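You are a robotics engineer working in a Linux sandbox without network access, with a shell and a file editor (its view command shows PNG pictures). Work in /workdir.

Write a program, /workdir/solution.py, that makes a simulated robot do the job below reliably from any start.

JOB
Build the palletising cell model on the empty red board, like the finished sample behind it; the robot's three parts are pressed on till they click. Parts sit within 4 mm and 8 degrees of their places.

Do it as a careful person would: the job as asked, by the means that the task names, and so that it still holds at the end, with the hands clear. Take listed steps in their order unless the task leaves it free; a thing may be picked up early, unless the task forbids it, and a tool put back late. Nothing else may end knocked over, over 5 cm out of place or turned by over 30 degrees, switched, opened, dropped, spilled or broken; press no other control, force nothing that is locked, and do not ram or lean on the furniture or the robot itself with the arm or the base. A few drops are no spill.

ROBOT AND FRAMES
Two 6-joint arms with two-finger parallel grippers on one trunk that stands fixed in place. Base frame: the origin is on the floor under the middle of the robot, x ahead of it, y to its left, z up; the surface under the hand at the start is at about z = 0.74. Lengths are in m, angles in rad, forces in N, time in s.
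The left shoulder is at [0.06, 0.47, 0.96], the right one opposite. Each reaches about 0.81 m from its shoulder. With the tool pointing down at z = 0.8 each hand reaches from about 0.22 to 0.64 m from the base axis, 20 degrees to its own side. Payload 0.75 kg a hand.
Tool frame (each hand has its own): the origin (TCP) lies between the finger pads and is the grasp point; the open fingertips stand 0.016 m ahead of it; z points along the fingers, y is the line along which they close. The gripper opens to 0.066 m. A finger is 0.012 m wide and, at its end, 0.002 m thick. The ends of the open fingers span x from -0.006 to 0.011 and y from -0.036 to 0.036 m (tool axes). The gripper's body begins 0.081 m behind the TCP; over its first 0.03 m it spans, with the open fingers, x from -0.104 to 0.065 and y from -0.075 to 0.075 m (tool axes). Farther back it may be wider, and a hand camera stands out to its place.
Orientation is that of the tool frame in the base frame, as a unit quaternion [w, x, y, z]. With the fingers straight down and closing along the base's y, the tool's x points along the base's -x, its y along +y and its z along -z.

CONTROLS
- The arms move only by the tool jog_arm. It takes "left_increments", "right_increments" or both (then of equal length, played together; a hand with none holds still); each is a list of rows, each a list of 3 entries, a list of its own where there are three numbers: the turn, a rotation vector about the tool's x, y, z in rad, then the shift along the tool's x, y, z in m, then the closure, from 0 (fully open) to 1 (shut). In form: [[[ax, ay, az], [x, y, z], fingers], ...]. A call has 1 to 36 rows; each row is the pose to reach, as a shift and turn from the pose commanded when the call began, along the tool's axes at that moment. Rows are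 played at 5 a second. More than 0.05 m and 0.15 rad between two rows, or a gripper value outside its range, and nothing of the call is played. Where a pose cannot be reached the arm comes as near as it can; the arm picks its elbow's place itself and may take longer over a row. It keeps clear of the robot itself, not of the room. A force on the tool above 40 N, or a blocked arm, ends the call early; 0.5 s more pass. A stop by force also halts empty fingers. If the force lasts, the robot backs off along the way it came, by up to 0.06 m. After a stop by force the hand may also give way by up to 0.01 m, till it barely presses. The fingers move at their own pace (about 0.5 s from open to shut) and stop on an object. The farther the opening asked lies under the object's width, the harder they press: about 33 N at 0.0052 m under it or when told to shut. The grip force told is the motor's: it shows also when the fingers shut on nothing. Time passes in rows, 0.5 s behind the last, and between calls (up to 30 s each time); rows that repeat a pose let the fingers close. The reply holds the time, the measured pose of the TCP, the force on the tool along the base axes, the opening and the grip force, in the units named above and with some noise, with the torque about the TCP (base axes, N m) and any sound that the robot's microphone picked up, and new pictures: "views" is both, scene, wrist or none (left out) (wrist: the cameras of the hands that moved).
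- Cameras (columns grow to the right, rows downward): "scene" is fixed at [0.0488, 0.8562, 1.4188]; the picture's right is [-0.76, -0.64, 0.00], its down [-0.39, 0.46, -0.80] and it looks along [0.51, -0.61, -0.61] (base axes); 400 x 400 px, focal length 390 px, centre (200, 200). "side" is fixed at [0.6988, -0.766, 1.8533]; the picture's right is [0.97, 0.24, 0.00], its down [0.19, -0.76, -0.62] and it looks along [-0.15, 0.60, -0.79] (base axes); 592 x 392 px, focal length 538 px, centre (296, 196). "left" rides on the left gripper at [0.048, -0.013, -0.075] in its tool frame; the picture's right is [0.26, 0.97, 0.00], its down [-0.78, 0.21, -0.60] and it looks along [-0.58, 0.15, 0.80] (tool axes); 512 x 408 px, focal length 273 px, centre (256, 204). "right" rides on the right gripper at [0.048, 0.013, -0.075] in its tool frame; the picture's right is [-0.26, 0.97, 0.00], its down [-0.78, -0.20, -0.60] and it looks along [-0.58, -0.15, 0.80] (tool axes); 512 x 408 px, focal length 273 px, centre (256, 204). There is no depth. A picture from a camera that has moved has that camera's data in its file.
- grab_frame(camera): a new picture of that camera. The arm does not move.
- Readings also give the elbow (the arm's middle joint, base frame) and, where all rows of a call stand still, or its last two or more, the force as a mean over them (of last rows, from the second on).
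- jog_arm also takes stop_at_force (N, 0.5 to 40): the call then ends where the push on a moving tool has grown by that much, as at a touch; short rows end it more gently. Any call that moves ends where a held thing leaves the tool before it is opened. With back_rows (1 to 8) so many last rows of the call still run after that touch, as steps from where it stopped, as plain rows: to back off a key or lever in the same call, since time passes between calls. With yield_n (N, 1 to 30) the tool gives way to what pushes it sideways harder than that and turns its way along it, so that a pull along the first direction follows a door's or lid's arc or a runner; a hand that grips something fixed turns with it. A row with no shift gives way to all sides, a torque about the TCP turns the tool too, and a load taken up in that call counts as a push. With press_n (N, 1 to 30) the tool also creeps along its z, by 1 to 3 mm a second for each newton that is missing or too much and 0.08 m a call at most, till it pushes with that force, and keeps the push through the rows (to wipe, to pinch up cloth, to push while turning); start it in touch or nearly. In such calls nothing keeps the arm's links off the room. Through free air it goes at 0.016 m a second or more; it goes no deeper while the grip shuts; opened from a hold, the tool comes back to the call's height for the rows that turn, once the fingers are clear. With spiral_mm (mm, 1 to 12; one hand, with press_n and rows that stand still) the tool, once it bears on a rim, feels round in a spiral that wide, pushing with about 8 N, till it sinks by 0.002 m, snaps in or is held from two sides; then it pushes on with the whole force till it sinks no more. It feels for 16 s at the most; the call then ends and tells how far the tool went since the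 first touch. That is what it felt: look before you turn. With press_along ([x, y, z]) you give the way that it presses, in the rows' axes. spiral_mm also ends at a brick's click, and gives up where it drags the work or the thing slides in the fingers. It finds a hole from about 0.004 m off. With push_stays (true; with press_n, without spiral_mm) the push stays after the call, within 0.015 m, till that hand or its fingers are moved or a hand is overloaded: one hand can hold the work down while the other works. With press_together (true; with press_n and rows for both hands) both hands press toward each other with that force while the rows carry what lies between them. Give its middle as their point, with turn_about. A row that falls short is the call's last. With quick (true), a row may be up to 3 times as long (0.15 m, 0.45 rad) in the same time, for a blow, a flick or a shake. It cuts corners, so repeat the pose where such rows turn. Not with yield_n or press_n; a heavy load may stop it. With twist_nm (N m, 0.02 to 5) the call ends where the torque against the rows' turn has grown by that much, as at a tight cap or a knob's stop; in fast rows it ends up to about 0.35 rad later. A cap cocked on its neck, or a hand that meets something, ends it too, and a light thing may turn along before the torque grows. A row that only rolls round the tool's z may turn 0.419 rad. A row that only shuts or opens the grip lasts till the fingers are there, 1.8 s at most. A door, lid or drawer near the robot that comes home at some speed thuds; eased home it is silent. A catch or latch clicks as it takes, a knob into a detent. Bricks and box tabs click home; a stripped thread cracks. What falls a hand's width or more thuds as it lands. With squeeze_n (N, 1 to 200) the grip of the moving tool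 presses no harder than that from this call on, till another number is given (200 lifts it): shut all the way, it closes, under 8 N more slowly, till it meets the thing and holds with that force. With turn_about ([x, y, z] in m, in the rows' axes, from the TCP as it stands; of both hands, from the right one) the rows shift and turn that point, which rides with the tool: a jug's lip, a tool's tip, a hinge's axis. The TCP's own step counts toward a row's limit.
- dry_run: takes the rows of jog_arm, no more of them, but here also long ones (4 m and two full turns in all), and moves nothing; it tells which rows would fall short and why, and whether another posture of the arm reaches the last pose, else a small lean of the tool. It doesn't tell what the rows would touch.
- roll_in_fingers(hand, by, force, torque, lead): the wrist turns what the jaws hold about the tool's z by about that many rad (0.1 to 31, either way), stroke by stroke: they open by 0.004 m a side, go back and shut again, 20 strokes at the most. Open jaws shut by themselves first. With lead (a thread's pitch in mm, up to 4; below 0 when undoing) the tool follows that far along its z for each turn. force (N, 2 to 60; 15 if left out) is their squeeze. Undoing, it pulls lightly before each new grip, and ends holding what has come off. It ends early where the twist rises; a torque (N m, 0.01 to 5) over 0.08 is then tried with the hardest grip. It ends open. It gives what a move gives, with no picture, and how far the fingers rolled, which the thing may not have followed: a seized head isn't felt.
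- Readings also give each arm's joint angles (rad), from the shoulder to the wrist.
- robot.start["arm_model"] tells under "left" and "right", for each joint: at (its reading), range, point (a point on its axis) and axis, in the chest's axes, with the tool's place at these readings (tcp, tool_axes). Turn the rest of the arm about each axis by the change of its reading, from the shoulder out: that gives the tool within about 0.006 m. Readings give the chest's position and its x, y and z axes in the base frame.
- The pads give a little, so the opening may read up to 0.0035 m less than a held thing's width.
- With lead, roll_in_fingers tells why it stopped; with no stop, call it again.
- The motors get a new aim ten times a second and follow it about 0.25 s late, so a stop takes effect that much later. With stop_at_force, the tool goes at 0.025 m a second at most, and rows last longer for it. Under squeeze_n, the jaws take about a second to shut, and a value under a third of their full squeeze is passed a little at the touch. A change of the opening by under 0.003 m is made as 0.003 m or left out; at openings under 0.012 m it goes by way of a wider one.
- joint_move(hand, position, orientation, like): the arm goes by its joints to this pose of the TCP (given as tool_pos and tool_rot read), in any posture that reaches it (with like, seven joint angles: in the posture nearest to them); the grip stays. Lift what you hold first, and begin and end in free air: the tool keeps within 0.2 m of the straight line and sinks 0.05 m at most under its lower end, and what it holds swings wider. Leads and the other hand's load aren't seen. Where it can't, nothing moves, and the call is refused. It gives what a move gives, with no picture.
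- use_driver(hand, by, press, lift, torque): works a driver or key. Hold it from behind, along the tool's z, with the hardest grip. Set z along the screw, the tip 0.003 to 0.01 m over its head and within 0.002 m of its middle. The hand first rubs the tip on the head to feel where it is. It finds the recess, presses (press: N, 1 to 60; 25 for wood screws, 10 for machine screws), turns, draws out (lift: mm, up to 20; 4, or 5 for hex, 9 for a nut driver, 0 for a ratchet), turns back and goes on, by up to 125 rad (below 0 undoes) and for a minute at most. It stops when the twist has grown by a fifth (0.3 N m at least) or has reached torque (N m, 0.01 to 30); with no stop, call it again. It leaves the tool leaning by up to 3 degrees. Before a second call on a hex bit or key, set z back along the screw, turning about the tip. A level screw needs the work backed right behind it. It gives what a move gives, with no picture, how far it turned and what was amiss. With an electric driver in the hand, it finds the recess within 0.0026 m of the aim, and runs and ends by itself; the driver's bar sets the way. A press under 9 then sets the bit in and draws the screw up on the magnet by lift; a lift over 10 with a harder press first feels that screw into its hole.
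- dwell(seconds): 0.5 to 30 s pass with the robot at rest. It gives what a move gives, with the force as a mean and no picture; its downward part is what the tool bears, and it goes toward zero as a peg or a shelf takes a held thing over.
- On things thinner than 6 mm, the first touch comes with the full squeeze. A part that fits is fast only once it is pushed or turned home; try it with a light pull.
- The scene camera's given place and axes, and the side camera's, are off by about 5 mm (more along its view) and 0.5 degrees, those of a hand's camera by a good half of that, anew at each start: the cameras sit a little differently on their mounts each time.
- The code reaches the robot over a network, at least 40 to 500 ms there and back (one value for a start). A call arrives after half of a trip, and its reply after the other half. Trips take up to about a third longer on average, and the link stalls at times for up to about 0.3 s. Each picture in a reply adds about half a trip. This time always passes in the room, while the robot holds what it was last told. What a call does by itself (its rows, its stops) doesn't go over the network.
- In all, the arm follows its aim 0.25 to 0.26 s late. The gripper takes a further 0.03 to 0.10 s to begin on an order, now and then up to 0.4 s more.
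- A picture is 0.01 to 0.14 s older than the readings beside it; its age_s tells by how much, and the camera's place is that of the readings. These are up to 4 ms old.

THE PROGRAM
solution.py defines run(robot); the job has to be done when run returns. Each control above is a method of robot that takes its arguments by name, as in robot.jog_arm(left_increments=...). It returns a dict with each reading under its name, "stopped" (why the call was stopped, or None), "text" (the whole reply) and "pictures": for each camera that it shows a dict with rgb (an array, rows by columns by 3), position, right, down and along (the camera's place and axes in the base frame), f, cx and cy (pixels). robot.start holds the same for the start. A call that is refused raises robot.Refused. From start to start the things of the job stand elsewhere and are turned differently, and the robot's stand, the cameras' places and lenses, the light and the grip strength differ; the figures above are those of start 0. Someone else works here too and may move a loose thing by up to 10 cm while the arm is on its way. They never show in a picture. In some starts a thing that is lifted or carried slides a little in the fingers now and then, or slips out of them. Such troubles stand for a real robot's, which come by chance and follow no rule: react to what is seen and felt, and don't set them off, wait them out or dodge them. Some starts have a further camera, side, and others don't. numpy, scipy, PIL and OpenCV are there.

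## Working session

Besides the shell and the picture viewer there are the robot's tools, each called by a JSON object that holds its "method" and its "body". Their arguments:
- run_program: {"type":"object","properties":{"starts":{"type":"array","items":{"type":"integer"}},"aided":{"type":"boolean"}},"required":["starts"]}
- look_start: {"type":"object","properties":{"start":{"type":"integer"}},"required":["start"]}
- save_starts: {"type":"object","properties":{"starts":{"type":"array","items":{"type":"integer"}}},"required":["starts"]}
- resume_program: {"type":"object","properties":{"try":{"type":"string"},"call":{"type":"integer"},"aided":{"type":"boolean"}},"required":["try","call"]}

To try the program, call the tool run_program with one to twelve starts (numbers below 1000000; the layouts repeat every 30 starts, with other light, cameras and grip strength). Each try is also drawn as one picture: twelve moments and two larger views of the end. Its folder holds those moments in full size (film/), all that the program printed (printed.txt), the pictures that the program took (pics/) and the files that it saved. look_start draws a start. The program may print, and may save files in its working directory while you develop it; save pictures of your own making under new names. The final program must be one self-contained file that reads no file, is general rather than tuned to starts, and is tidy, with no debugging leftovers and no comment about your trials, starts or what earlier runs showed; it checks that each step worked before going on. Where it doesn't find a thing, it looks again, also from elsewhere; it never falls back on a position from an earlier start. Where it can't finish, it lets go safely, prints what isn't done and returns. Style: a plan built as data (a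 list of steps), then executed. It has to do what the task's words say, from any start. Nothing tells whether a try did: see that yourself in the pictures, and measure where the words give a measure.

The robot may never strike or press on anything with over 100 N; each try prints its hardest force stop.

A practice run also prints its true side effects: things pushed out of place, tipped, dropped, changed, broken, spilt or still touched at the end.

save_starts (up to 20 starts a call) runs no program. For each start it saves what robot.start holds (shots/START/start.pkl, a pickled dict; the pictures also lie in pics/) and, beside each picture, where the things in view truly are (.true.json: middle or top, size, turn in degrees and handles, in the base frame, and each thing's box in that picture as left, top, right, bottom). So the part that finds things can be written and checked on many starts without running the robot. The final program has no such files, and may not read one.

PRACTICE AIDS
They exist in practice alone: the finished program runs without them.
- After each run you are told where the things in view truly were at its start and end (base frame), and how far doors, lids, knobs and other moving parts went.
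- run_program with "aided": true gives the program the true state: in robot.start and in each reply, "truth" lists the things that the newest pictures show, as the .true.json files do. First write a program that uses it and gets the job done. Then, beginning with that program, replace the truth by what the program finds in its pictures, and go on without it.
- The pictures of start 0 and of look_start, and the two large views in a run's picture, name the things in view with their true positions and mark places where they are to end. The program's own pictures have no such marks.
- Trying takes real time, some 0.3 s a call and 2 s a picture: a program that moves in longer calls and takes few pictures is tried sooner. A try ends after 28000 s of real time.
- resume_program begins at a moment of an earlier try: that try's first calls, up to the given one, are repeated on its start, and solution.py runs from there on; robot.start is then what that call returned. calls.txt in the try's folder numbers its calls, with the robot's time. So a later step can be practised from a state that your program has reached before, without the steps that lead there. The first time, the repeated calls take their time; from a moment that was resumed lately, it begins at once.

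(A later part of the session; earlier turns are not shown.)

```bash
cd /workdir && wc -l src/*.py && cat src/l_fallen.py
```

```text
   263 src/a_geom.py
   182 src/b_vision.py
   136 src/c_search.py
    93 src/d_models.py
   113 src/e_kinematics.py
   169 src/f_belief.py
   189 src/g_arm.py
   166 src/h_kinds.py
   147 src/i_room.py
   227 src/j_routes.py
   294 src/k_world.py
    69 src/l_fallen.py
   151 src/l_mover.py
   157 src/m_scout.py
   311 src/n_hands.py
   241 src/o_builder.py
    11 src/p_run.py
  2919 total


# ---------------------------------------------------------------- finding a thing that has fallen

class Tracer:
    """Finds the pose, however it lies, at which a fallen thing best accounts for several pictures."""

    def __init__(self, world, thing, views):
        self.world, self.thing, self.views, self.shape = world, thing, views, thing.kind.shape
        self.backdrops = [Backdrop(view.picture, world.scene() + view.hands_shown(), 2) for view in views]
        self.specks, self.normals, self.paints = self.shape.specks(400)
        self.relief, self.random = world.relief(), np.random.default_rng(0)

    def landing(self, places):
        """A pose at random in which it may have come down on these places: at rest, anyhow, or turned as it was."""
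        kind, random, share = self.thing.kind, self.random, self.random.random()
        R = random.choice([rot_z(random.uniform(0, 360) * DEG) @ random.choice(kind.rests)[:3, :3],
                           rot(random.normal(size=3) * 9), rot(random.normal(size=3) * 0.1) @ self.thing.pose[:3, :3]])
        T = pose(R, share * (places.mean(0) - R @ self.shape.middle)
                 + (1 - share) * (random.choice(places) - R @ random.choice(self.specks)))
        return shifted(T, -np.quantile(self.relief.gap(apply(T, self.specks), -0.003), 0.03) * Z)

    def rate(self, poses):
        """How well each pose goes with the colours, less a price for floating or for lying inside other things."""
        points, normals = apply_all(poses, self.specks), self.normals @ poses[:, :3, :3].swapaxes(1, 2)
        gain = np.mean([backdrop.gain(points, normals, self.paints) for backdrop in self.backdrops], 0)
        sunk, afloat = self.relief.gap(points, -0.003) < -0.003, self.relief.gap(points, 0.003).min(1) - 0.003
        return 4 * gain / np.linalg.norm(self.normals, axis=1).sum() - 2 * sunk.mean(1) - 20 * np.maximum(afloat, 0)

    def roam(self, places):
        """Lets many landings wander uphill in ever smaller steps, leaving the poorer behind; gives the best two."""
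        poses, middle = np.array([self.landing(places) for _ in range(500)]), self.shape.middle
        for size in np.geomspace(1, 0.12, 6):
            scores = self.rate(poses)
            for _ in range(int(5 / size ** 0.8)):
                turns, shifts = self.random.normal(size=(2, len(poses), 3)) * self.random.random((2, len(poses), 1))
                trials = poses.copy()
                trials[:, :3, :3] = Rotation.from_rotvec(0.5 * size * turns).as_matrix() @ poses[:, :3, :3]
                trials[:, :3, 3] += 0.015 * size * shifts + (poses - trials)[:, :3, :3] @ middle
                rated = self.rate(trials)
                poses, scores = np.where((rated > scores)[:, None, None], trials, poses), np.maximum(rated, scores)
            poses = poses[np.argsort(-scores)[:len(poses) // 2 + 5]]
        unlike = (T for T in poses if self.shape.distance(apply(inv(poses[0]) @ T, self.specks), 0.01).max() > 0.004)
        return [poses[0], *itertools.islice(unlike, 1)]

    def assess(self, T):
        """Fits the edges to each picture in turn, twice over. Of two poses that fit alike, it likes the less tumbled."""
        shape, matches, cov = self.shape, [], spread(5 * DEG, 3 * MM, pivot=T[:3, :3] @ self.shape.middle)
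        for view, backdrop in [*zip(self.views, self.backdrops)] * 2:
            matches.append(fit(view.picture, shape, T, cov, in_the_way(view.picture, shape, T, backdrop.scene), 6))
            T = matches[-1].pose
            cov = np.linalg.inv(np.linalg.inv(cov) + matches[-1].info) + spread(0.3 * DEG, 1 * MM)
        matches = matches[len(self.views):]
        share = sum(match.share * match.count for match in matches) / (sum(match.count for match in matches) + 5)
        colours = max(backdrop.share(shape, match.pose) for backdrop, match in zip(self.backdrops, matches))
        ways = apply(T, self.specks) - apply(self.thing.pose, self.specks)
        quality = share * math.sqrt(colours) - np.linalg.norm(ways, axis=1).mean() + norm(ways.mean(0))
        match, view = max(zip(matches, self.views), key=lambda pair: merit(pair[0]))
        return Find(quality * self.world.has_room(shape, T), self.thing, view, AS_IT_FELL, match)

    def find(self):
        """Tries the place below where it was and the most promising patches, and the best of these turned over."""
        kind = self.thing.kind
        leads = [(promise, view.picture.on_level(patch, TABLE_Z + 0.02))
                 for view in self.views for promise, patch in self.world.leads(view, self.thing, self.shape)]
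        patches = [self.thing.middle[None]] + [places for _, places in sorted(leads, key=lambda lead: -lead[0])[:7]]
        finds = sorted((self.assess(T) for places in patches for T in self.roam(places)), key=lambda f: -f.quality)
        poses = [find.match.pose @ flip for find in finds[:3] for flip in kind.flips]
        return max((self.assess(T) for T in poses if not kind.reversible or T[2, 2] > -0.2), key=lambda f: f.quality)
```

```bash
cd /workdir && cat src/m_scout.py && cat src/o_builder.py src/p_run.py
```

```text
# ---------------------------------------------------------------- looking about

SURVEY = np.array([[0.9, 0.5, 0.9, 0, 2.0, -0.5], [0.5, 0.5, 0.9, 0, 1.6, -0.9],
                   [0.2, 0.3, 1.2, 0, 1.9, -0.2], [-0.1, 0.2, 1.3, 0, 2.0, -0.3]])
LOOKOUTS = np.array([(x, y, TABLE_Z) for x in (0.33, 0.52, 0.72) for y in np.arange(-0.6, 0.61, 0.2)])
FAINT, LIKELY, PLAIN = 0.22, 0.42, 0.65


def some(points, count=8):
    return points[np.linspace(0, len(points) - 1, count).astype(int)]


class Scout:
    """Decides where to look from, and finds things again that are not where they were."""

    def __init__(self, world):
        self.world = world

    def survey(self):
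        world = self.world
        for arm in world.arms:
            arm.grip(FULL_OPENING)
            Mover(world, arm, True).travel(PARK)
        for arm in world.arms:
            first = arm.look()
            for q in SURVEY:
                Mover(world, arm, True).travel(q)
                if arm not in world.cameras:
                    world.mount_camera(arm, [first, arm.look()])
                world.look(arm)
            Mover(world, arm, True).travel(PARK)
        for thing in world.things:
            if thing.lost:
                world.search(thing, world.views)
        self.hunt([thing for thing in world.things if thing.lost])

    def go_to_see(self, arms, points, blind=False, **wishes):
        """Sends the free arm that gets the best view of the points there; tells which, or None."""
        movers = [Mover(self.world, arm, blind) for arm in arms if not self.world.riders(arm)]
        _, q, mover = min([(*mover.outlook(points, **wishes), mover) for mover in movers],
                          key=lambda option: option[0], default=(0, None, None))
        if q is None:
            return None
        mover.travel(q, len(arms) > 1)
        mover.arm.grip(FULL_OPENING)
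        return mover.arm

    def views_of(self, thing, arms, count, dip=40 * DEG):
        """Pictures of the thing from so many sides, each taken when it is asked for."""
        eyes = []
        for _ in range(count):
            arm = self.go_to_see(arms, some(apply(thing.pose, thing.kind.load)), but=[thing], earlier=eyes, dip=dip)
            if arm:
                eyes.append(self.world.cameras[arm].pose[:3, 3])
                yield self.world.look(arm)

    def look_over(self, place, eyes, distance):
        """A picture of the place from a new side, taken from above all that may stand there; or None."""
        arm = self.go_to_see(self.world.arms, place[None], blind=True, earlier=eyes, distance=distance, dip=60 * DEG)
        view = arm and self.world.look(arm)
        if view:
            self.take_bearings(view)
        return view

    def hunt(self, things, near=None):
        """Looks for lost things all over the table, beginning near a place, till they are found."""
        world, views = self.world, []
        places = LOOKOUTS if near is None else [near, near, *sorted(LOOKOUTS, key=lambda place: norm(place - near))]
        for place in places:
            eyes = [view.pose[:3, 3] for view in views if view.sees(place, world.scene())]
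            view = any(thing.lost for thing in things) and len(eyes) < 2 and self.look_over(place + 0.01 * Z, eyes, 0.3)
            if view:
                views.append(view)
                for thing in things:
                    if thing.lost and thing.fallen:
                        self.close_in(thing, view)
                    elif thing.lost:
                        world.search(thing, [view])

    def close_in(self, thing, view):
        """Follows up what may be a fallen thing in the picture, from nearer by and from other sides."""
        world, views = self.world, [view]
        find = Tracer(world, thing, views).find()
        while find.quality > FAINT and len(views) < (2 if find.quality > PLAIN else 4):
            place = apply(find.match.pose, thing.kind.shape.middle)
            view = self.look_over(place + 0.01 * Z, [view.pose[:3, 3] for view in views], 0.2)
            if not view:
                break
            views.append(view)
            find = Tracer(world, thing, views[-3:]).find()
        if find.quality > LIKELY:
            world.accept(find, views)

    def take_bearings(self, view, but=None):
        """Learns how the camera lies from the largest known things in its picture."""
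        world, marks = self.world, []
        for thing in world.things:
            distance = norm(thing.middle - view.pose[:3, 3])
            if (thing.known and not thing.parent and thing is not but and thing.kind.name != "sample"
                    and view.shows(thing, 0.6 if thing is not world.board else 0.1 if distance > 0.3 else 0)
                    and distance < 0.22 + 3 * thing.kind.shape.radius):
                marks.append(thing)
        for thing in sorted(marks, key=lambda thing: -thing.kind.shape.radius)[:2]:
            world.sight(thing, view, thing.disturbed)

    def relocate(self, thing, view):
        """Searches the picture for a thing that did not show at its place; tells whether it was found."""
        thing.lost = True
        found = not thing.fallen and self.world.search(thing, [view])
        thing.lost = False
        return found

    def expect(self, view, thing):
        """Updates the thing from the picture and tells whether it showed; trouble if it lies quite otherwise."""
        world = self.world
        middle, before, carrier = thing.middle, thing.pose, thing.parent if isinstance(thing.parent, Thing) else None
        self.take_bearings(view, carrier or thing)
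        if carrier and world.sight(carrier, view, True) is False:
            self.relocate(carrier, view)
        seen = world.sight(thing, view, True)
        if seen is False and not thing.parent:
            seen = self.relocate(thing, view)
        thing.turn_right_way()
        if norm(middle - thing.middle) > 0.025 or norm(twist_between(before, thing.pose)[:3]) > 35 * DEG:
            raise Trouble(f"the {thing.kind.name} does not lie as it seemed to")
        return seen

    def confirm(self, thing, arms):
        """Looks for the thing from other sides till it shows. If it does not, it is lost, or its rack is."""
        rack = thing.parent if thing.parent is not self.world.board else None
        if rack:
            rack.disturbed = True
        if not any(self.expect(view, thing) for view in self.views_of(thing, arms, 2)):
            self.world.lose(rack if rack and rack.disturbed else thing)
            raise Trouble(f"the {thing.kind.name} is not where it was")
        return True

    def check_round(self, view, point, but):
        """Makes sure that the loose things near the point are where they were."""
        for thing in self.world.things[2:]:
            if (thing.known and not thing.parent and thing not in but and view.shows(thing, 0.7)
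                    and norm((thing.middle - point)[:2]) < 0.14 + thing.kind.shape.radius
                    and self.world.sight(thing, view, True) is False):
                self.relocate(thing, view)

    def inspect(self, thing):
        """Looks at the thing from several sides, till it is sure which way round it lies."""
        seen, thing.inspected = thing.held, True
        for view in self.views_of(thing, self.world.arms, 5, (70 if thing.kind.name == "base" else 40) * DEG):
            seen |= bool(self.expect(view, thing))
            if thing.way_known:
                return
        if not seen:
            self.world.lose(thing)
            raise Trouble(f"the {thing.kind.name} is not where it was")


# ---------------------------------------------------------------- working through the plan

MOST_MOVES = 18
IN_SOCKET = spread(0.6 * DEG, 0.35 * MM)


class Builder:
    """Carries out the steps of a plan, one checked move at a time."""

    def __init__(self, robot):
        self.world = World(robot)
        self.scout = Scout(self.world)
        self.hands = Hands(self.world, self.scout)
        self.placed, self.flaws, self.moves = {}, set(), Counter()

    def seat(self, step):
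        return self.world.board.pose @ step.seat

    def loose(self):
        """The parts that are not in place yet, as far as it is known where they are."""
        return [thing for thing in self.world.things
                if thing.known and thing.kind.pinches and thing not in self.placed.values()]

    def relief(self, but, beside):
        return self.world.relief(but, [(KINDS[step.kind].shape, self.seat(step)) for step in beside])

    def router(self, step, but=(), beside=()):
        return Router(self.world.arms, KINDS[step.kind], self.relief(but, beside), self.seat(step), step.clicks)

    def access(self, step, beside=()):
        """How awkward it is to put this step's part in place, were those of the other steps there already."""
        router = self.router(step, beside=beside)
        return min([route.cost for route in router.finishes(router.all_holds)[:1]] + [20])

    def ordered(self, plan):
        """The steps in an order in which each leaves room for the later ones, found from the last to the first."""
        alone, left, order = {step.name: self.access(step) for step in plan}, list(plan), []
        while left:
            harms = []
            for step in reversed(left):
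                if not any(step.name in other.after for other in left):
                    beside = [other for other in left if other is not step]
                    harms.append((self.access(step, beside) - alone[step.name], step))
                    if harms[-1][0] < 0.5:
                        break
            last = min(harms, key=lambda harm: harm[0])[1]
            left, order = [step for step in left if step is not last], [last] + order
        return order

    def hindrance(self, things, steps):
        """How much more awkward it would be to pick each of these things up, were those steps done before."""
        reliefs = [self.relief(self.loose(), beside) for beside in ((), steps)]
        costs = [[min([hold.cost for hold in Router(self.world.arms, thing.kind, relief).picks(thing.pose)[:1]] + [20])
                  for thing in things] for relief in reliefs]
        return np.subtract(costs[1], costs[0])

    def stock(self, step):
        """The parts that will do for the step. One that lies in its place has to be taken away first."""
        room = apply(self.seat(step), KINDS[step.kind].skin)
        there = [thing for thing in self.loose()
                 if thing.kind.shape.distance(apply(inv(thing.pose), room), 0.01).min() < 0.002]
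        return [thing for thing in there or self.loose() if thing.kind.name == step.kind]

    def best_pick(self, step, plan, lenient):
        """The part that is best taken for the step, and its route; one that may be shut in later is preferred."""
        options, stock = [(np.inf, None, NO_ROUTE)], self.stock(step)
        to_do = [other for other in plan if other.name not in self.placed]
        for thing, urgency in zip(stock, self.hindrance(stock, to_do) if len(stock) > 1 else [0]):
            route = self.router(step, [thing]).fetch(thing.pose, lenient)
            options.append((route.cost - urgency, thing, route))
        return min(options, key=lambda option: option[0])[1:]

    def shuts_out(self, step, thing, earlier):
        """Whether doing the step with this part would hinder one of the earlier steps, or picking up another part."""
        near = [other for other in self.loose()
                if other is not thing and norm(other.middle - self.seat(step)[:3, 3]) < 0.3]
        return ((self.hindrance(near, [step]) > 3).any()
                or any(self.access(other, [step]) > self.access(other) + 3 for other in earlier))

    def next_pick(self, plan):
        """The step to go on with, its part and route: one that is begun, else the first that shuts nothing out."""
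        ready = [step for step in plan if step.name not in self.placed and self.moves[step.name] < MOST_MOVES
                 and all(name in self.placed for name in step.after)]
        begun = [step for step in ready if any(thing.fallen for thing in self.stock(step))]
        for steps, lenient, careful in ((begun, False, False), (begun, True, False), (ready, False, True),
                                        (ready, True, True), (ready, True, False)):
            for i, step in enumerate(steps):
                thing, route = self.best_pick(step, plan, lenient)
                if route.hold and not (careful and self.shuts_out(step, thing, ready[:i])):
                    return step, thing, route
        return None

    def place_for(self, step, plan, T):
        """The place that the pose T stands for; a part that clicks onto another is measured against that one."""
        below = next((other for other in plan if step.clicks and other.clicks and other.name in step.after), None)
        support = self.placed[below.name] if below else self.world.board
        origin = self.seat(below) if below else support.pose
        return Place(support, inv(origin) @ T, step.depth, step.clicks, np.array(step.aside, float))

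    @contextlib.contextmanager
    def trying(self, arm, tool):
        """If this goes wrong, that pose of the hand is less liked from then on."""
        try:
            yield
        except Trouble:
            arm.mishaps.append(tool)
            raise

    def carry_on(self, step, thing, plan):
        """Takes the held part one move nearer to its place; where there is no way, it is set down."""
        hold, router = hold_on(thing), self.router(step)
        then = self.moves[step.name] <= MOST_MOVES and router.route([hold], True).then or router.anywhere(hold)
        if not then or self.moves[step.name] > MOST_MOVES + 3:
            raise Stuck(f"the {step.name} cannot be set down")
        if isinstance(then, Pass):
            with self.trying(hold.arm, then.giver_pose):
                self.hands.hand_over(thing, then)
            return
        place = self.place_for(step, plan, then.pose) if then.final else Place(None, then.pose)
        with self.trying(hold.arm, then.pose @ hold.tool):
            self.hands.put(thing, place)
            if not then.final:
                return
            if place.depth:
                thing.put(place.goal(), IN_SOCKET, self.world.board)
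                thing.disturbed, thing.or_else = False, []
            else:
                thing.disturb(1 * DEG, 0.7 * MM)
                if self.hands.watch([hold.arm], thing, place) and not place.holds(thing, 0.003, 4 * DEG):
                    raise Trouble("it has shifted as the fingers left it")
                thing.attach(self.world.board)
        self.placed[step.name] = thing

    def recover(self):
        """After trouble: notes what has been dropped, and looks for what is lost."""
        world = self.world
        for arm in world.arms:
            if arm.closure == 1 and (arm.width < EMPTY or not world.riders(arm)):
                for thing in world.riders(arm):
                    world.lose(thing)
                arm.grip(opening_for(arm.span))
            Mover(world, arm).rise()
        for thing in world.things:
            if thing.lost and not thing.hunted:
                thing.hunted = True
                self.scout.hunt([thing], thing.middle * [1, 1, 0] + TABLE_Z * Z)
                thing.hunted = thing.lost

    def audit(self, steps, plan):
        """Looks again at the parts of these steps; tells whether they sit right. If not, they are to be done again."""
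        world, right = self.world, True
        things = [self.placed[step.name] for step in steps]
        for thing in things:
            thing.disturb(0.5 * DEG, 0.5 * MM)
        for step, thing in zip(steps, things):
            missed = 0
            for view in self.scout.views_of(thing, world.arms, 3 * thing.disturbed):
                if world.sight(world.board, view, True) is False:
                    self.scout.relocate(world.board, view)
                missed += world.sight(thing, view, True) is False
                for other in things:
                    if other.disturbed and view.shows(other, 0.9) and norm(other.middle - view.pose[:3, 3]) < 0.28:
                        world.sight(other, view)
                if not thing.disturbed:
                    break
            thing.turn_right_way()
            gone = thing.disturbed and missed > 1
            self.flaws.discard(step.name)
            if gone or not (step.clicks or Place(world.board, step.seat).holds(thing, 0.0035, 7 * DEG)):
                print(f"{step.name}: it does not sit right any more")
                if self.covered(step, plan):
                    self.flaws.add(step.name)
                    continue
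                right = False
                del self.placed[step.name]
                thing.attach(None)
                if gone:
                    world.lose(thing)
        return right

    def covered(self, step, plan):
        """Whether a part is in place that lies on this step's part or hangs over it."""
        return any(step.name in other.after and other.name in self.placed and other.seat[2, 3] > step.seat[2, 3]
                   for other in plan)

    def work(self, plan):
        """Makes one move after another, till no step of the plan can be taken further."""
        while True:
            held = next((thing for thing in self.world.things if thing.held), None)
            if not held:
                choice = self.next_pick(plan)
                if not choice:
                    return
                step, thing, route = choice
            self.moves[step.name] += 1
            try:
                if held:
                    self.carry_on(step, held, plan)
                elif not (thing.way_known or thing.inspected):
                    self.scout.inspect(thing)
                elif self.audit([other for other in plan if other.name in step.after and not other.depth
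                                 and other.kind != step.kind], plan):
                    with self.trying(route.hold.arm, thing.pose @ route.hold.tool):
                        self.hands.pick(thing, route.hold)
            except Trouble as trouble:
                print(f"{step.name}: {trouble}")
                with contextlib.suppress(Trouble):
                    self.recover()

    def build(self, plan):
        self.scout.survey()
        if self.world.board.lost:
            raise Stuck("the board is not to be found")
        plan = self.ordered(plan)
        for _ in range(3):
            self.work(plan)
            with contextlib.suppress(Trouble):
                self.audit([step for step in plan if step.name in self.placed
                            and not (step.depth and self.covered(step, plan))], plan)
            if len(self.placed) == len(plan):
                return
            for thing in self.world.things:
                if (thing.lost or thing.fallen) and thing not in self.placed.values():
                    self.world.lose(thing)
                    thing.hunted = False
                    with contextlib.suppress(Trouble):
                        self.recover()

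    def clear_hands(self):
        """Leaves what is still held as low as it can be brought, and takes both hands home."""
        for arm in self.world.arms * 3:
            with contextlib.suppress(Trouble):
                for thing in self.world.riders(arm):
                    fall = self.world.relief().gap(apply(arm.pose, self.world.carried(arm)), 0.0).min()
                    arm.glide(shifted(arm.pose, min(0.002 - fall, 0) * Z), 0.005, False)
                    thing.attach(None)
                    self.hands.let_go(arm)
                if np.abs(arm.q - PARK).max() > 0.1:
                    Mover(self.world, arm).travel(PARK)


def run(robot):
    builder = Builder(robot)
    try:
        builder.build(PLAN)
    except (Stuck, Trouble) as trouble:
        print(trouble)
    builder.clear_hands()
    missing = [step.name for step in PLAN if step.name not in builder.placed or step.name in builder.flaws]
    print("Not done: " + ", ".join(missing) if missing else "The model is built.")
```

```bash
cd /workdir && cat src/c_search.py src/k_world.py
```

```text
# ---------------------------------------------------------------- seeing colours

def tones(rgb):
    """Brightness, redness and yellowness, on scales that shade and colour cast only shift."""
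    return np.log(np.asarray(rgb, np.float32) + 12) @ TO_TONES


KIN = (("cream", "grey"), ("grey", "cream"), ("grey", "white"), ("white", "grey"),
       ("black", "slate"), ("black", "steel"), ("slate", "steel"), ("slate", "black"))
TABLE_TONE = np.array([4.82, 0.19, 0.3], np.float32)
TONE_SPREAD = np.array([0.09, 0.03, 0.04], np.float32)


def table_tones(seen):
    """The tone that the bare table has, or would have, at each pixel."""
    small = cv2.resize(seen, (64, 51), interpolation=cv2.INTER_AREA)
    field = np.broadcast_to(TABLE_TONE, small.shape)
    for blur, allowed in ((30, (0.25, 0.06, 0.07)), (7, (0.18, 0.03, 0.035)), (4, (0.09, 0.025, 0.03))):
        weight = np.exp(-0.5 * (((small - field) / np.float32(allowed)) ** 2).sum(2, keepdims=True))
        total = cv2.GaussianBlur(weight, (0, 0), blur)[..., None] + 0.02
        field = field + cv2.GaussianBlur(weight * (small - field), (0, 0), blur) / total
    return cv2.resize(field, seen.shape[1::-1])


@functools.lru_cache(maxsize=8)
def likeness(picture):
    """For each paint, how well each pixel's colour goes with it (0 to 255), between its lit and shaded tone."""
    seen = tones(cv2.GaussianBlur(np.float32(picture.rgb), (0, 0), 0.7))
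    seen -= table_tones(seen)
    apart = np.full((len(PAINTS), *seen.shape[:2]), 1e4, np.float32)
    for paint, (lit, shaded, wider) in list(PAINTS.items())[2:]:
        scale = 1 / (TONE_SPREAD * np.float32([1, wider, wider ** 1.5]))
        off, span = (seen - np.float32(lit)) * scale, np.float32(np.subtract(shaded, lit)) * scale
        along = off @ span / (span @ span)
        beyond = along - np.clip(along, 0, 1)
        apart[PAINT[paint]] = np.einsum("ijk,ijk->ij", off, off) - (span @ span) * (along ** 2 - beyond ** 2)
    apart = np.sqrt(np.maximum(apart, 0) + 1)
    like = np.exp(apart.min(0) - apart)
    for paint, kin in KIN:
        like[PAINT[paint]] = np.maximum(like[PAINT[paint]], 0.85 * np.exp(apart.min(0) - apart[PAINT[kin]]))
    return np.uint8(255 * like + 0.5)


def sketch(picture, scene, canvas, corner=(0, 0)):
    """Paints a scene of (shape, pose) on the canvas, far pieces first."""
    pieces = []
    for shape, T in scene:
        pixels, depth = picture.project(apply(T, shape.corners))
        pixels = np.clip((pixels - corner) * 8, -40000, 40000).astype(np.int32)
        for paint, part in zip(shape.paint, shape.slices):
            if depth[part].max() > 0.02:
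                pieces.append((depth[part].max(), paint, pixels[part]))
    for _, paint, pixels in sorted(pieces, key=lambda piece: -piece[0]):
        cv2.fillConvexPoly(canvas, cv2.convexHull(pixels), int(paint), cv2.LINE_8, 3)
    return canvas


class Backdrop:
    """What a picture should show of the known scene, and how well its colours bear that out."""

    def __init__(self, picture, scene, shrink=1):
        self.picture, self.scene, self.like = picture, scene, likeness(picture)
        if shrink > 1:
            self.picture = picture = copy.copy(picture)
            picture.f, picture.size = picture.f / shrink, picture.size // shrink
            picture.centre = (picture.centre + 0.5) / shrink - 0.5
            self.like = np.array([cv2.resize(layer, picture.size, interpolation=cv2.INTER_AREA) for layer in self.like])
        self.like = self.like / np.float32(255)
        self.paints = sketch(picture, scene, np.full(picture.size[::-1], PAINT["table"], np.uint8))
        self.usual = np.take_along_axis(self.like, self.paints[None], 0)[0]
        self.covered = cv2.dilate(np.uint8(self.paints == PAINT["finger"]), np.ones((3, 3), np.uint8)) > 0
        pixels = np.indices(picture.size).T
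        self.past_edge = picture.on_level(pixels.reshape(-1, 2), TABLE_Z)[:, 0].reshape(pixels.shape[:2]) < TABLE_X[0]

    def blobs(self, paint):
        """Patches of that paint that the scene does not account for: their pixels, largest first."""
        near = np.ones((5, 5), np.uint8)
        strange = (self.like[paint] > 0.7) & (self.usual < 0.4) & ~cv2.dilate(np.uint8(self.covered), near).astype(bool)
        for shown in np.unique(self.paints):
            strange &= ~((cv2.dilate(np.uint8(self.paints == shown), near) > 0) & (self.like[shown] > 0.6))
        strange = cv2.morphologyEx(np.uint8(strange), cv2.MORPH_OPEN, np.ones((3, 3), np.uint8))
        count, labels = cv2.connectedComponents(cv2.dilate(strange, near))
        rows, columns = np.nonzero(strange)
        patches = [np.c_[columns, rows][labels[rows, columns] == k] for k in range(1, count)]
        return sorted([patch for patch in patches if len(patch) > 25], key=len, reverse=True)

    def slide(self, shape, guesses, reach):
        """Each guessed pose, slid to where its colours match best, as (score, share of it that matches, pose)."""
        picture, eye, margin = self.picture, self.picture.camera[:3, 3], reach + 100
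        far = norm(apply(guesses[0], shape.middle) - eye)
        nearer = [(s, T) for s, T in self.scene if norm(apply(T, s.middle) - eye) < far and 0.02 < s.high.max(0)[2]
                  and s.radius < 0.1]
        shown = (sketch(picture, nearer, np.zeros_like(self.paints)) == 0) & ~self.covered
        paints = np.unique(shape.paint)
        weight = shown * np.where(self.past_edge, 0.4, 1)
        gain = [np.pad(np.float32((self.like[k] - self.usual) * weight), margin) for k in paints]
        stray, found = np.maximum(np.max(gain, 0), 0) * ~np.pad(self.past_edge, margin), []
        for T in guesses:
            pixels = picture.project(apply(T, shape.corners))[0]
            low = np.maximum(pixels.min(0) - 5, -99).astype(int)
            high = np.minimum(pixels.max(0) + 6, picture.size + 99).astype(int)
            if (high - low).min() < 4:
                continue
            drawn = sketch(picture, [(shape, T)], np.zeros((high - low)[::-1], np.uint8), low)
            rim = (cv2.dilate(drawn, np.ones((7, 7), np.uint8)) > 0) & (drawn == 0)
            window = tuple(slice(low[i] + margin - reach, high[i] + margin + reach) for i in (1, 0))
            layers = [(g, drawn == k) for g, k in zip(gain, paints)] + [(stray, -1.0 * rim)]
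            score = sum(cv2.matchTemplate(g[window], t.astype(np.float32), cv2.TM_CCORR) for g, t in layers if t.any())
            _, best, _, at = cv2.minMaxLoc(np.float32(score))
            middle = apply(T, shape.middle)
            pixel, depth = picture.project(middle[None])
            pixel = pixel + at - reach
            from_above = eye[2] > middle[2] + 0.05
            there = picture.on_level(pixel, middle[2])[0] if from_above else eye + picture.rays(pixel)[0] * depth
            found.append((best, best / max(1, (drawn > 0).sum()), shifted(T, there - middle)))
        return sorted(found, key=lambda f: -f[0])

    def share(self, shape, T):
        """How much of the shape at that pose is borne out by the colours (0 to 1)."""
        return max([0, *(share for _, share, _ in self.slide(shape, [T], 1))])

    def layers(self):
        """For each pixel the depth of the scene, and how much better each paint would account for it."""
        depth = self.picture.cast(np.indices(self.picture.size).T.reshape(-1, 2), self.scene)[0]
        gains = (self.like - self.usual) * ~self.covered * np.where(self.past_edge, 0.4, 1)
        return np.pad(depth.reshape(self.paints.shape), 1), np.pad(np.float32(gains), ((0, 0), (1, 1), (1, 1)))

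    def gain(self, points, normals, paints):
        """The area of the picture, as seen at the thing, that these bits of surface would account for better."""
        (behind, gains), (pixels, depth) = self.layers, self.picture.project(points)
        u, v = np.moveaxis(np.clip(pixels + 1.5, 0, self.picture.size + 1).astype(int), -1, 0)
        facing = np.maximum((unit(self.picture.camera[:3, 3] - points) * normals).sum(-1), 0)
        return (facing * (depth < behind[v, u] + 0.004) * gains[paints, v, u]).sum(-1)


# ---------------------------------------------------------------- the things on the table, as seen

ON_THE_LEVEL = spread([0.15 * DEG, 0.15 * DEG, 20 * DEG], [0.05, 0.05, 0.2 * MM])
AS_IT_LIES = spread([2 * DEG, 2 * DEG, 20 * DEG], [0.05, 0.05, 1 * MM])
AS_IT_FELL = spread(4 * DEG, 0.02)
LEAST_SHARE, FAIR_SHARE, SURE_SHARE = 0.55, 0.7, 0.93
FEW_EDGES, SURE_WAY = 90, 40
Find = namedtuple("Find", "quality thing view cov match")


class Thing(Frame):
    def __init__(self, belief, kind, T=np.eye(4), cov=ON_THE_LEVEL, parent=None):
        super().__init__(belief, T, cov, parent)
        self.kind, self.lost, self.fallen, self.disturbed = kind, parent is None, False, False
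        self.evidence, self.or_else = np.zeros(len(kind.look_alikes)), []
        self.hunted = self.inspected = False

    @property
    def held(self):
        return isinstance(self.parent, Arm)

    @property
    def middle(self):
        return apply(self.pose, self.kind.shape.middle)

    def freedom(self):
        """The axes (the last is the normal) and the pivot of the plane in which it slides: the pads' or the level."""
        if self.held:
            return self.parent.pose[:3, [2, 0, 1]], apply(self.parent.pose, PAD)
        return np.eye(3), self.middle

    def leeway(self, turn, shift):
        axes, pivot = self.freedom()
        return spread([0, 0, turn], [shift, shift, 0], axes, pivot - self.pose[:3, 3])

    def disturb(self, turn, shift):
        """It may have slid: by about that much, and now and then by far more."""
        self.loosen(self.leeway(turn, shift))
        self.disturbed = True

    def slid(self, far):
        """Poses to which it may have slid, and the slack round each. Between the pads it may have sagged a long way."""
        (axes, pivot), T = self.freedom(), self.pose
        a, b, normal = axes.T
        turn, shift = (8 * DEG, 5 * MM) if self.held else (min(6 * DEG, 8 * MM / self.kind.shape.radius), 6 * MM)
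        slides = [(0, 0 * Z), (1, 0 * Z), (-1, 0 * Z), (0, a), (0, -a), (0, b), (0, -b)]
        if self.held:
            down = unit(normal[2] * normal - Z)
            slides += [(turns, down * shifts) for turns in (0, 2, -2, 4, -4)[:5 if far else 1]
                       for shifts in (0, 2, 4, 6, 8) if turns or shifts]
        poses = [shifted(turned_about(T, pivot, turns * turn * normal), shift * way) for turns, way in slides]
        if self.held:
            pads = apply(self.parent.pose, PAD + np.outer([-0.01, 0, 0.008], Z))
            poses[7:] = [U for U in poses[7:] if self.kind.shape.distance(apply(inv(U), pads), 0.01).min() < 0.004]
        return poses, self.leeway(turn, shift) + spread(0.3 * DEG, 0.3 * MM)

    @property
    def known(self):
        return not self.lost and getattr(self.parent, "known", True)

    @property
    def way_known(self):
        """Whether it is sure which way round it lies."""
        return len(self.evidence) == 1 or self.evidence[0] > self.evidence[1:].max() + SURE_WAY

    def turn_right_way(self):
        """Takes it to lie the way round that the pictures bear out best."""
        ways = self.kind.look_alikes
        best = ways[self.evidence.argmax()]
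        self.turn(best)
        self.evidence = self.evidence[[np.abs(ways - best @ way).sum((1, 2)).argmin() for way in ways]]


class View(Frame):
    """A picture, with the pose that its camera had and the hands that may show in it."""

    def __init__(self, picture, camera, arms):
        super().__init__(camera.belief, camera.pose, np.zeros((6, 6)), camera)
        self.attach(None)
        self.picture, self.arm, self.shown = picture, camera.parent, []
        picture.camera = self.local
        self.hands = [(shape, inv(self.local) @ arm.pose) for arm in arms
                      for shape in (fingers(round(arm.width / MM)), BODY)[:1 if arm is self.arm else 2]]

    def correct(self, change):
        super().correct(change)
        self.picture.camera = self.local

    def hands_shown(self):
        return [(shape, self.local @ T) for shape, T in self.hands]

    def sees(self, point, scene):
        """Whether the picture shows that point of the table well, with nothing before it."""
        pixel, depth = self.picture.project(point[None])
        return (0.02 < depth[0] < 0.55 and self.picture.inside(pixel, 60)[0]
                and self.picture.cast(pixel, scene + self.hands_shown())[0][0] > depth[0] - 0.04)

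    def shows(self, thing, share):
        """Whether more than that share of the thing lies within the picture."""
        pixels, depth = self.picture.project(apply(thing.pose, thing.kind.shape.corners))
        return ((depth > 0.02) & self.picture.inside(pixels)).mean() > share


def in_the_way(picture, shape, T, scene):
    """Those of the scene that may lie before or behind the shape in the picture."""
    def cone(shape, T):
        to = apply(T, shape.middle) - picture.camera[:3, 3]
        return unit(to), math.asin(shape.radius / norm(to)) if shape.radius < norm(to) else math.pi

    way, width = cone(shape, T)
    cones = [cone(*other) for other in scene]
    return [other for other, (w, a) in zip(scene, cones) if math.acos(min(1, w @ way)) < a + width + 0.1]


class World:
    """Takes pictures, finds the things in them and keeps their poses in step with what is seen."""

    def __init__(self, robot):
        self.belief, self.views, self.cameras = Belief(), [], {}
        self.arms = [Arm(robot, name, self.belief) for name in SIDES]
        self.arms[1].other, self.arms[0].other = self.arms
        self.things = [Thing(self.belief, KINDS[name]) for name in LOOSE]
        self.board = self.things[0]
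        in_slot = spread([0.5 * DEG, 0.5 * DEG, 0.5 * DEG], [0.5 * MM, 0.5 * MM, 0.4 * MM])
        self.things += [Thing(self.belief, KINDS[name], slot, in_slot, rack)
                        for rack in self.things for name, slot in RACKS.get(rack.kind.name, ())]

    def mount_camera(self, arm, pictures):
        mount = find_mount(arm.side, pictures)
        self.cameras[arm] = Frame(self.belief, arm.pose @ mount, spread(0.15 * DEG, 0.3 * MM), arm)

    def look(self, arm):
        self.views.append(View(arm.look(), self.cameras[arm], self.arms))
        if len(self.views) > 10:
            self.belief.remove(self.views.pop(0))
        return self.views[-1]

    def carried(self, arm):
        """Points on the fingers and on what they hold, in the tool's frame."""
        loads = [apply(thing.local, thing.kind.load) for thing in self.riders(arm)]
        return np.vstack([finger_points(arm.width), *loads])

    def relief(self, but=(), more=()):
        return Relief(self.scene([*but, *(thing for thing in self.things if thing.held)]) + list(more))

    def scene(self, but=()):
        return [(thing.kind.shape, thing.pose) for thing in self.things if thing.known and thing not in but]

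    def riders(self, thing):
        return [other for other in self.things if other.parent is thing and not other.lost]

    def slopes_in(self, view, thing):
        return thing.slopes() - slopes_at(view, thing.pose[:3, 3])

    def around(self, thing, view):
        return in_the_way(view.picture, thing.kind.shape, thing.pose, self.scene([thing]) + view.hands_shown())

    def match(self, thing, view, T, slack=spread(0.2 * DEG, 0.3 * MM)):
        """Fits the thing to the picture from the pose T, within what is known and the slack."""
        shape, cov = thing.kind.shape, 2 * self.belief.doubt(self.slopes_in(view, thing)) + slack
        distance = max(norm(apply(T, shape.middle) - view.pose[:3, 3]), shape.radius)
        tilt = cov[0, 0] + cov[1, 1] + (0 if thing.kind.round else cov[2, 2])
        blur = math.sqrt(np.trace(cov[3:, 3:]) + tilt * shape.radius ** 2) * view.picture.f / distance
        around = self.around(thing, view)
        matches = [fit(view.picture, shape, T, cov, around, reach) for reach in (3, 6, 12, 24)
                   if reach == 3 or 1.2 * blur < reach <= max(5 * blur, 6) or reach == 24 < blur]

        def worth(match):
            twist = twist_between(T, match.pose)
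            return match.share - 0.005 * twist @ np.linalg.solve(cov, twist)

        return max(matches, key=worth)

    def learn(self, thing, view, match):
        thing.move_to(match.prior)
        view.shown.append(thing)
        self.belief.learn(self.slopes_in(view, thing), match.info, match.pull)
        if len(thing.evidence) > 1:
            around, slack = self.around(thing, view), spread(0.3 * DEG, 0.3 * MM)
            thing.evidence += [merit(fit(view.picture, thing.kind.shape, thing.pose @ turn, slack, around, 3))
                               for turn in thing.kind.look_alikes]

    def sight(self, thing, view, may_slide=False):
        """Learns from the picture where the thing is. True: seen; False: not where it should be; None: hidden."""
        if not (thing.known and view.shows(thing, 0 if thing is self.board else 0.1)):
            return None
        if thing in view.shown:
            return True
        match = max((self.match(thing, view, T) for T in (thing.pose, *thing.or_else)), key=lambda m: m.share)
        end_on = thing.parent is view.arm and match.count < FEW_EDGES
        if match.count < 15 or (end_on or not view.shows(thing, 0.1)) and match.share <= LEAST_SHARE:
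            return None
        if may_slide and not end_on and match.share < (SURE_SHARE if thing.disturbed else FAIR_SHARE):
            poses, slack = thing.slid(match.share < LEAST_SHARE)
            slid = max((self.match(thing, view, T, slack) for T in poses), key=merit)
            if (slid.share > max(match.share + 0.05, LEAST_SHARE + 0.07)
                    and merit(slid) > merit(match) + 12 + 0.1 * match.count):
                thing.loosen(slack)
                match = slid
        if match.share > LEAST_SHARE:
            self.learn(thing, view, match)
            thing.disturbed, thing.or_else = thing.disturbed and end_on, []
        return match.share > LEAST_SHARE

    def lose(self, thing):
        thing.attach(None)
        thing.lost, thing.fallen = True, bool(thing.kind.pinches)

    def whole(self, thing):
        """The thing's shape with all that rides on it."""
        riders = [piece for rider in self.riders(thing) for piece in moved(rider.kind.pieces, rider.local)]
        return Shape(thing.kind.pieces + riders) if riders else thing.kind.shape

    def leads(self, view, thing, shape):
        """Patches in the picture that may be this thing, with a measure of how promising they are."""
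        picture, found = view.picture, []
        backdrop = Backdrop(picture, self.scene() + view.hands_shown())
        paint = PAINT["yellow"] if PAINT["yellow"] in shape.paint and shape.radius < 0.15 else thing.kind.paint
        for patch in backdrop.blobs(paint):
            place = picture.on_level(patch.mean(0)[None], TABLE_Z + 0.01)[0]
            scale = norm(place - picture.camera[:3, 3]) / picture.f
            area = len(patch) * scale ** 2 / shape.radius ** 2
            margin = shape.radius + shape.high.max()
            if (0.04 < area < 6 and scale < 0.003 and TABLE_X[0] - 0.03 < place[0] < TABLE_X[1] + margin
                    and TABLE_Y[0] < place[1] < TABLE_Y[1]):
                hull = cv2.fillPoly(np.zeros_like(backdrop.paints), [cv2.convexHull(patch)], 1)
                at_hand = (cv2.dilate(hull, np.ones((11, 11))) * backdrop.covered).any()
                cut = at_hand or not picture.inside(patch, 3).all()
                found.append((min(area, 0.8) / scale * (0.4 if cut else 1), patch))
        return found

    def examine(self, view, thing, shape, patch):
        """The best fit of the lost thing to a patch of the picture."""
        picture, kind = view.picture, thing.kind
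        pixel, others = patch.mean(0)[None], self.scene() + view.hands_shown()
        guesses = []
        for rest in kind.first_rests:
            for yaw in range(0, kind.period(rest) if shape is kind.shape else 360, 10):
                T = pose(rot_z(yaw * DEG), TABLE_Z * Z) @ rest
                middle = apply(T, shape.middle)
                guesses.append(shifted(T, picture.on_level(pixel, middle[2])[0] - middle))
        size = shape.radius * picture.f / norm(apply(guesses[0], shape.middle) - picture.camera[:3, 3])
        shrink = 4 if size > 110 else 2 if size > 45 else 1
        backdrop = Backdrop(picture, others, shrink)
        reach = max(0.6 * size, np.abs(patch - pixel).max() - 0.5 * size)
        tried, best = [], Find(0, thing, view, None, None)
        scored = backdrop.slide(shape, guesses, int(reach / shrink) + 2)
        for score, _, T in scored:
            if len(tried) == 3 or score < 0.75 * scored[0][0] or score <= 0:
                break
            if any(norm(twist_between(T, U)[:3]) < 25 * DEG for U in tried):
                continue
            tried += [T]
            T = backdrop.slide(shape, [T @ pose(rot(T[2, :3] * a * DEG)) for a in (-4, 0, 4)], 6)[0][2]
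            cov = ON_THE_LEVEL if T[2, 2] > 0.999 else AS_IT_LIES
            seen = cov + self.belief.doubt(slopes_at(view, T[:3, 3]))
            match = fit(picture, shape, T, seen, in_the_way(picture, shape, T, others), 24 if shrink > 2 else 12)
            quality = match.share * math.sqrt(backdrop.share(shape, match.pose)) * match.count / (match.count + 3)
            if quality > best.quality and self.has_room(shape, match.pose):
                best = Find(quality, thing, view, cov, match)
        return best

    def has_room(self, shape, T):
        """Whether a thing of that shape would lie on the table there, and not inside another."""
        x, y, _ = apply(T, shape.middle)
        points = apply(T, (shape.low + shape.high) / 2)
        sunk = ((other.distance(apply(inv(U), points), 0.01) < -0.004).mean() > 0.3 for other, U in self.scene())
        return TABLE_X[0] < x < TABLE_X[1] and TABLE_Y[0] < y < TABLE_Y[1] and not any(sunk)

    def accept(self, find, views):
        thing = find.thing
        thing.put(find.match.prior, find.cov)
        thing.lost = thing.inspected = False
        thing.evidence = np.minimum(thing.kind.look_alikes[:, 2, 2], 0) * (10 if thing.fallen else 1000)
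        self.learn(thing, find.view, find.match)
        for view in views:
            if view is not find.view:
                self.sight(thing, view)
        thing.turn_right_way()

    def search(self, thing, views, least=0.33):
        """Looks for a lost thing in the pictures; tells whether it was found."""
        shape, finds = self.whole(thing), []
        leads = [(promise, view, patch) for view in views for promise, patch in self.leads(view, thing, shape)]
        for _, view, patch in sorted(leads, key=lambda lead: -lead[0])[:8]:
            finds.append(self.examine(view, thing, shape, patch))
            if finds[-1].quality > 0.68:
                break
        best = max(finds, key=lambda find: find.quality, default=None)
        if best and best.quality > least:
            self.accept(best, views)
        return not thing.lost
```

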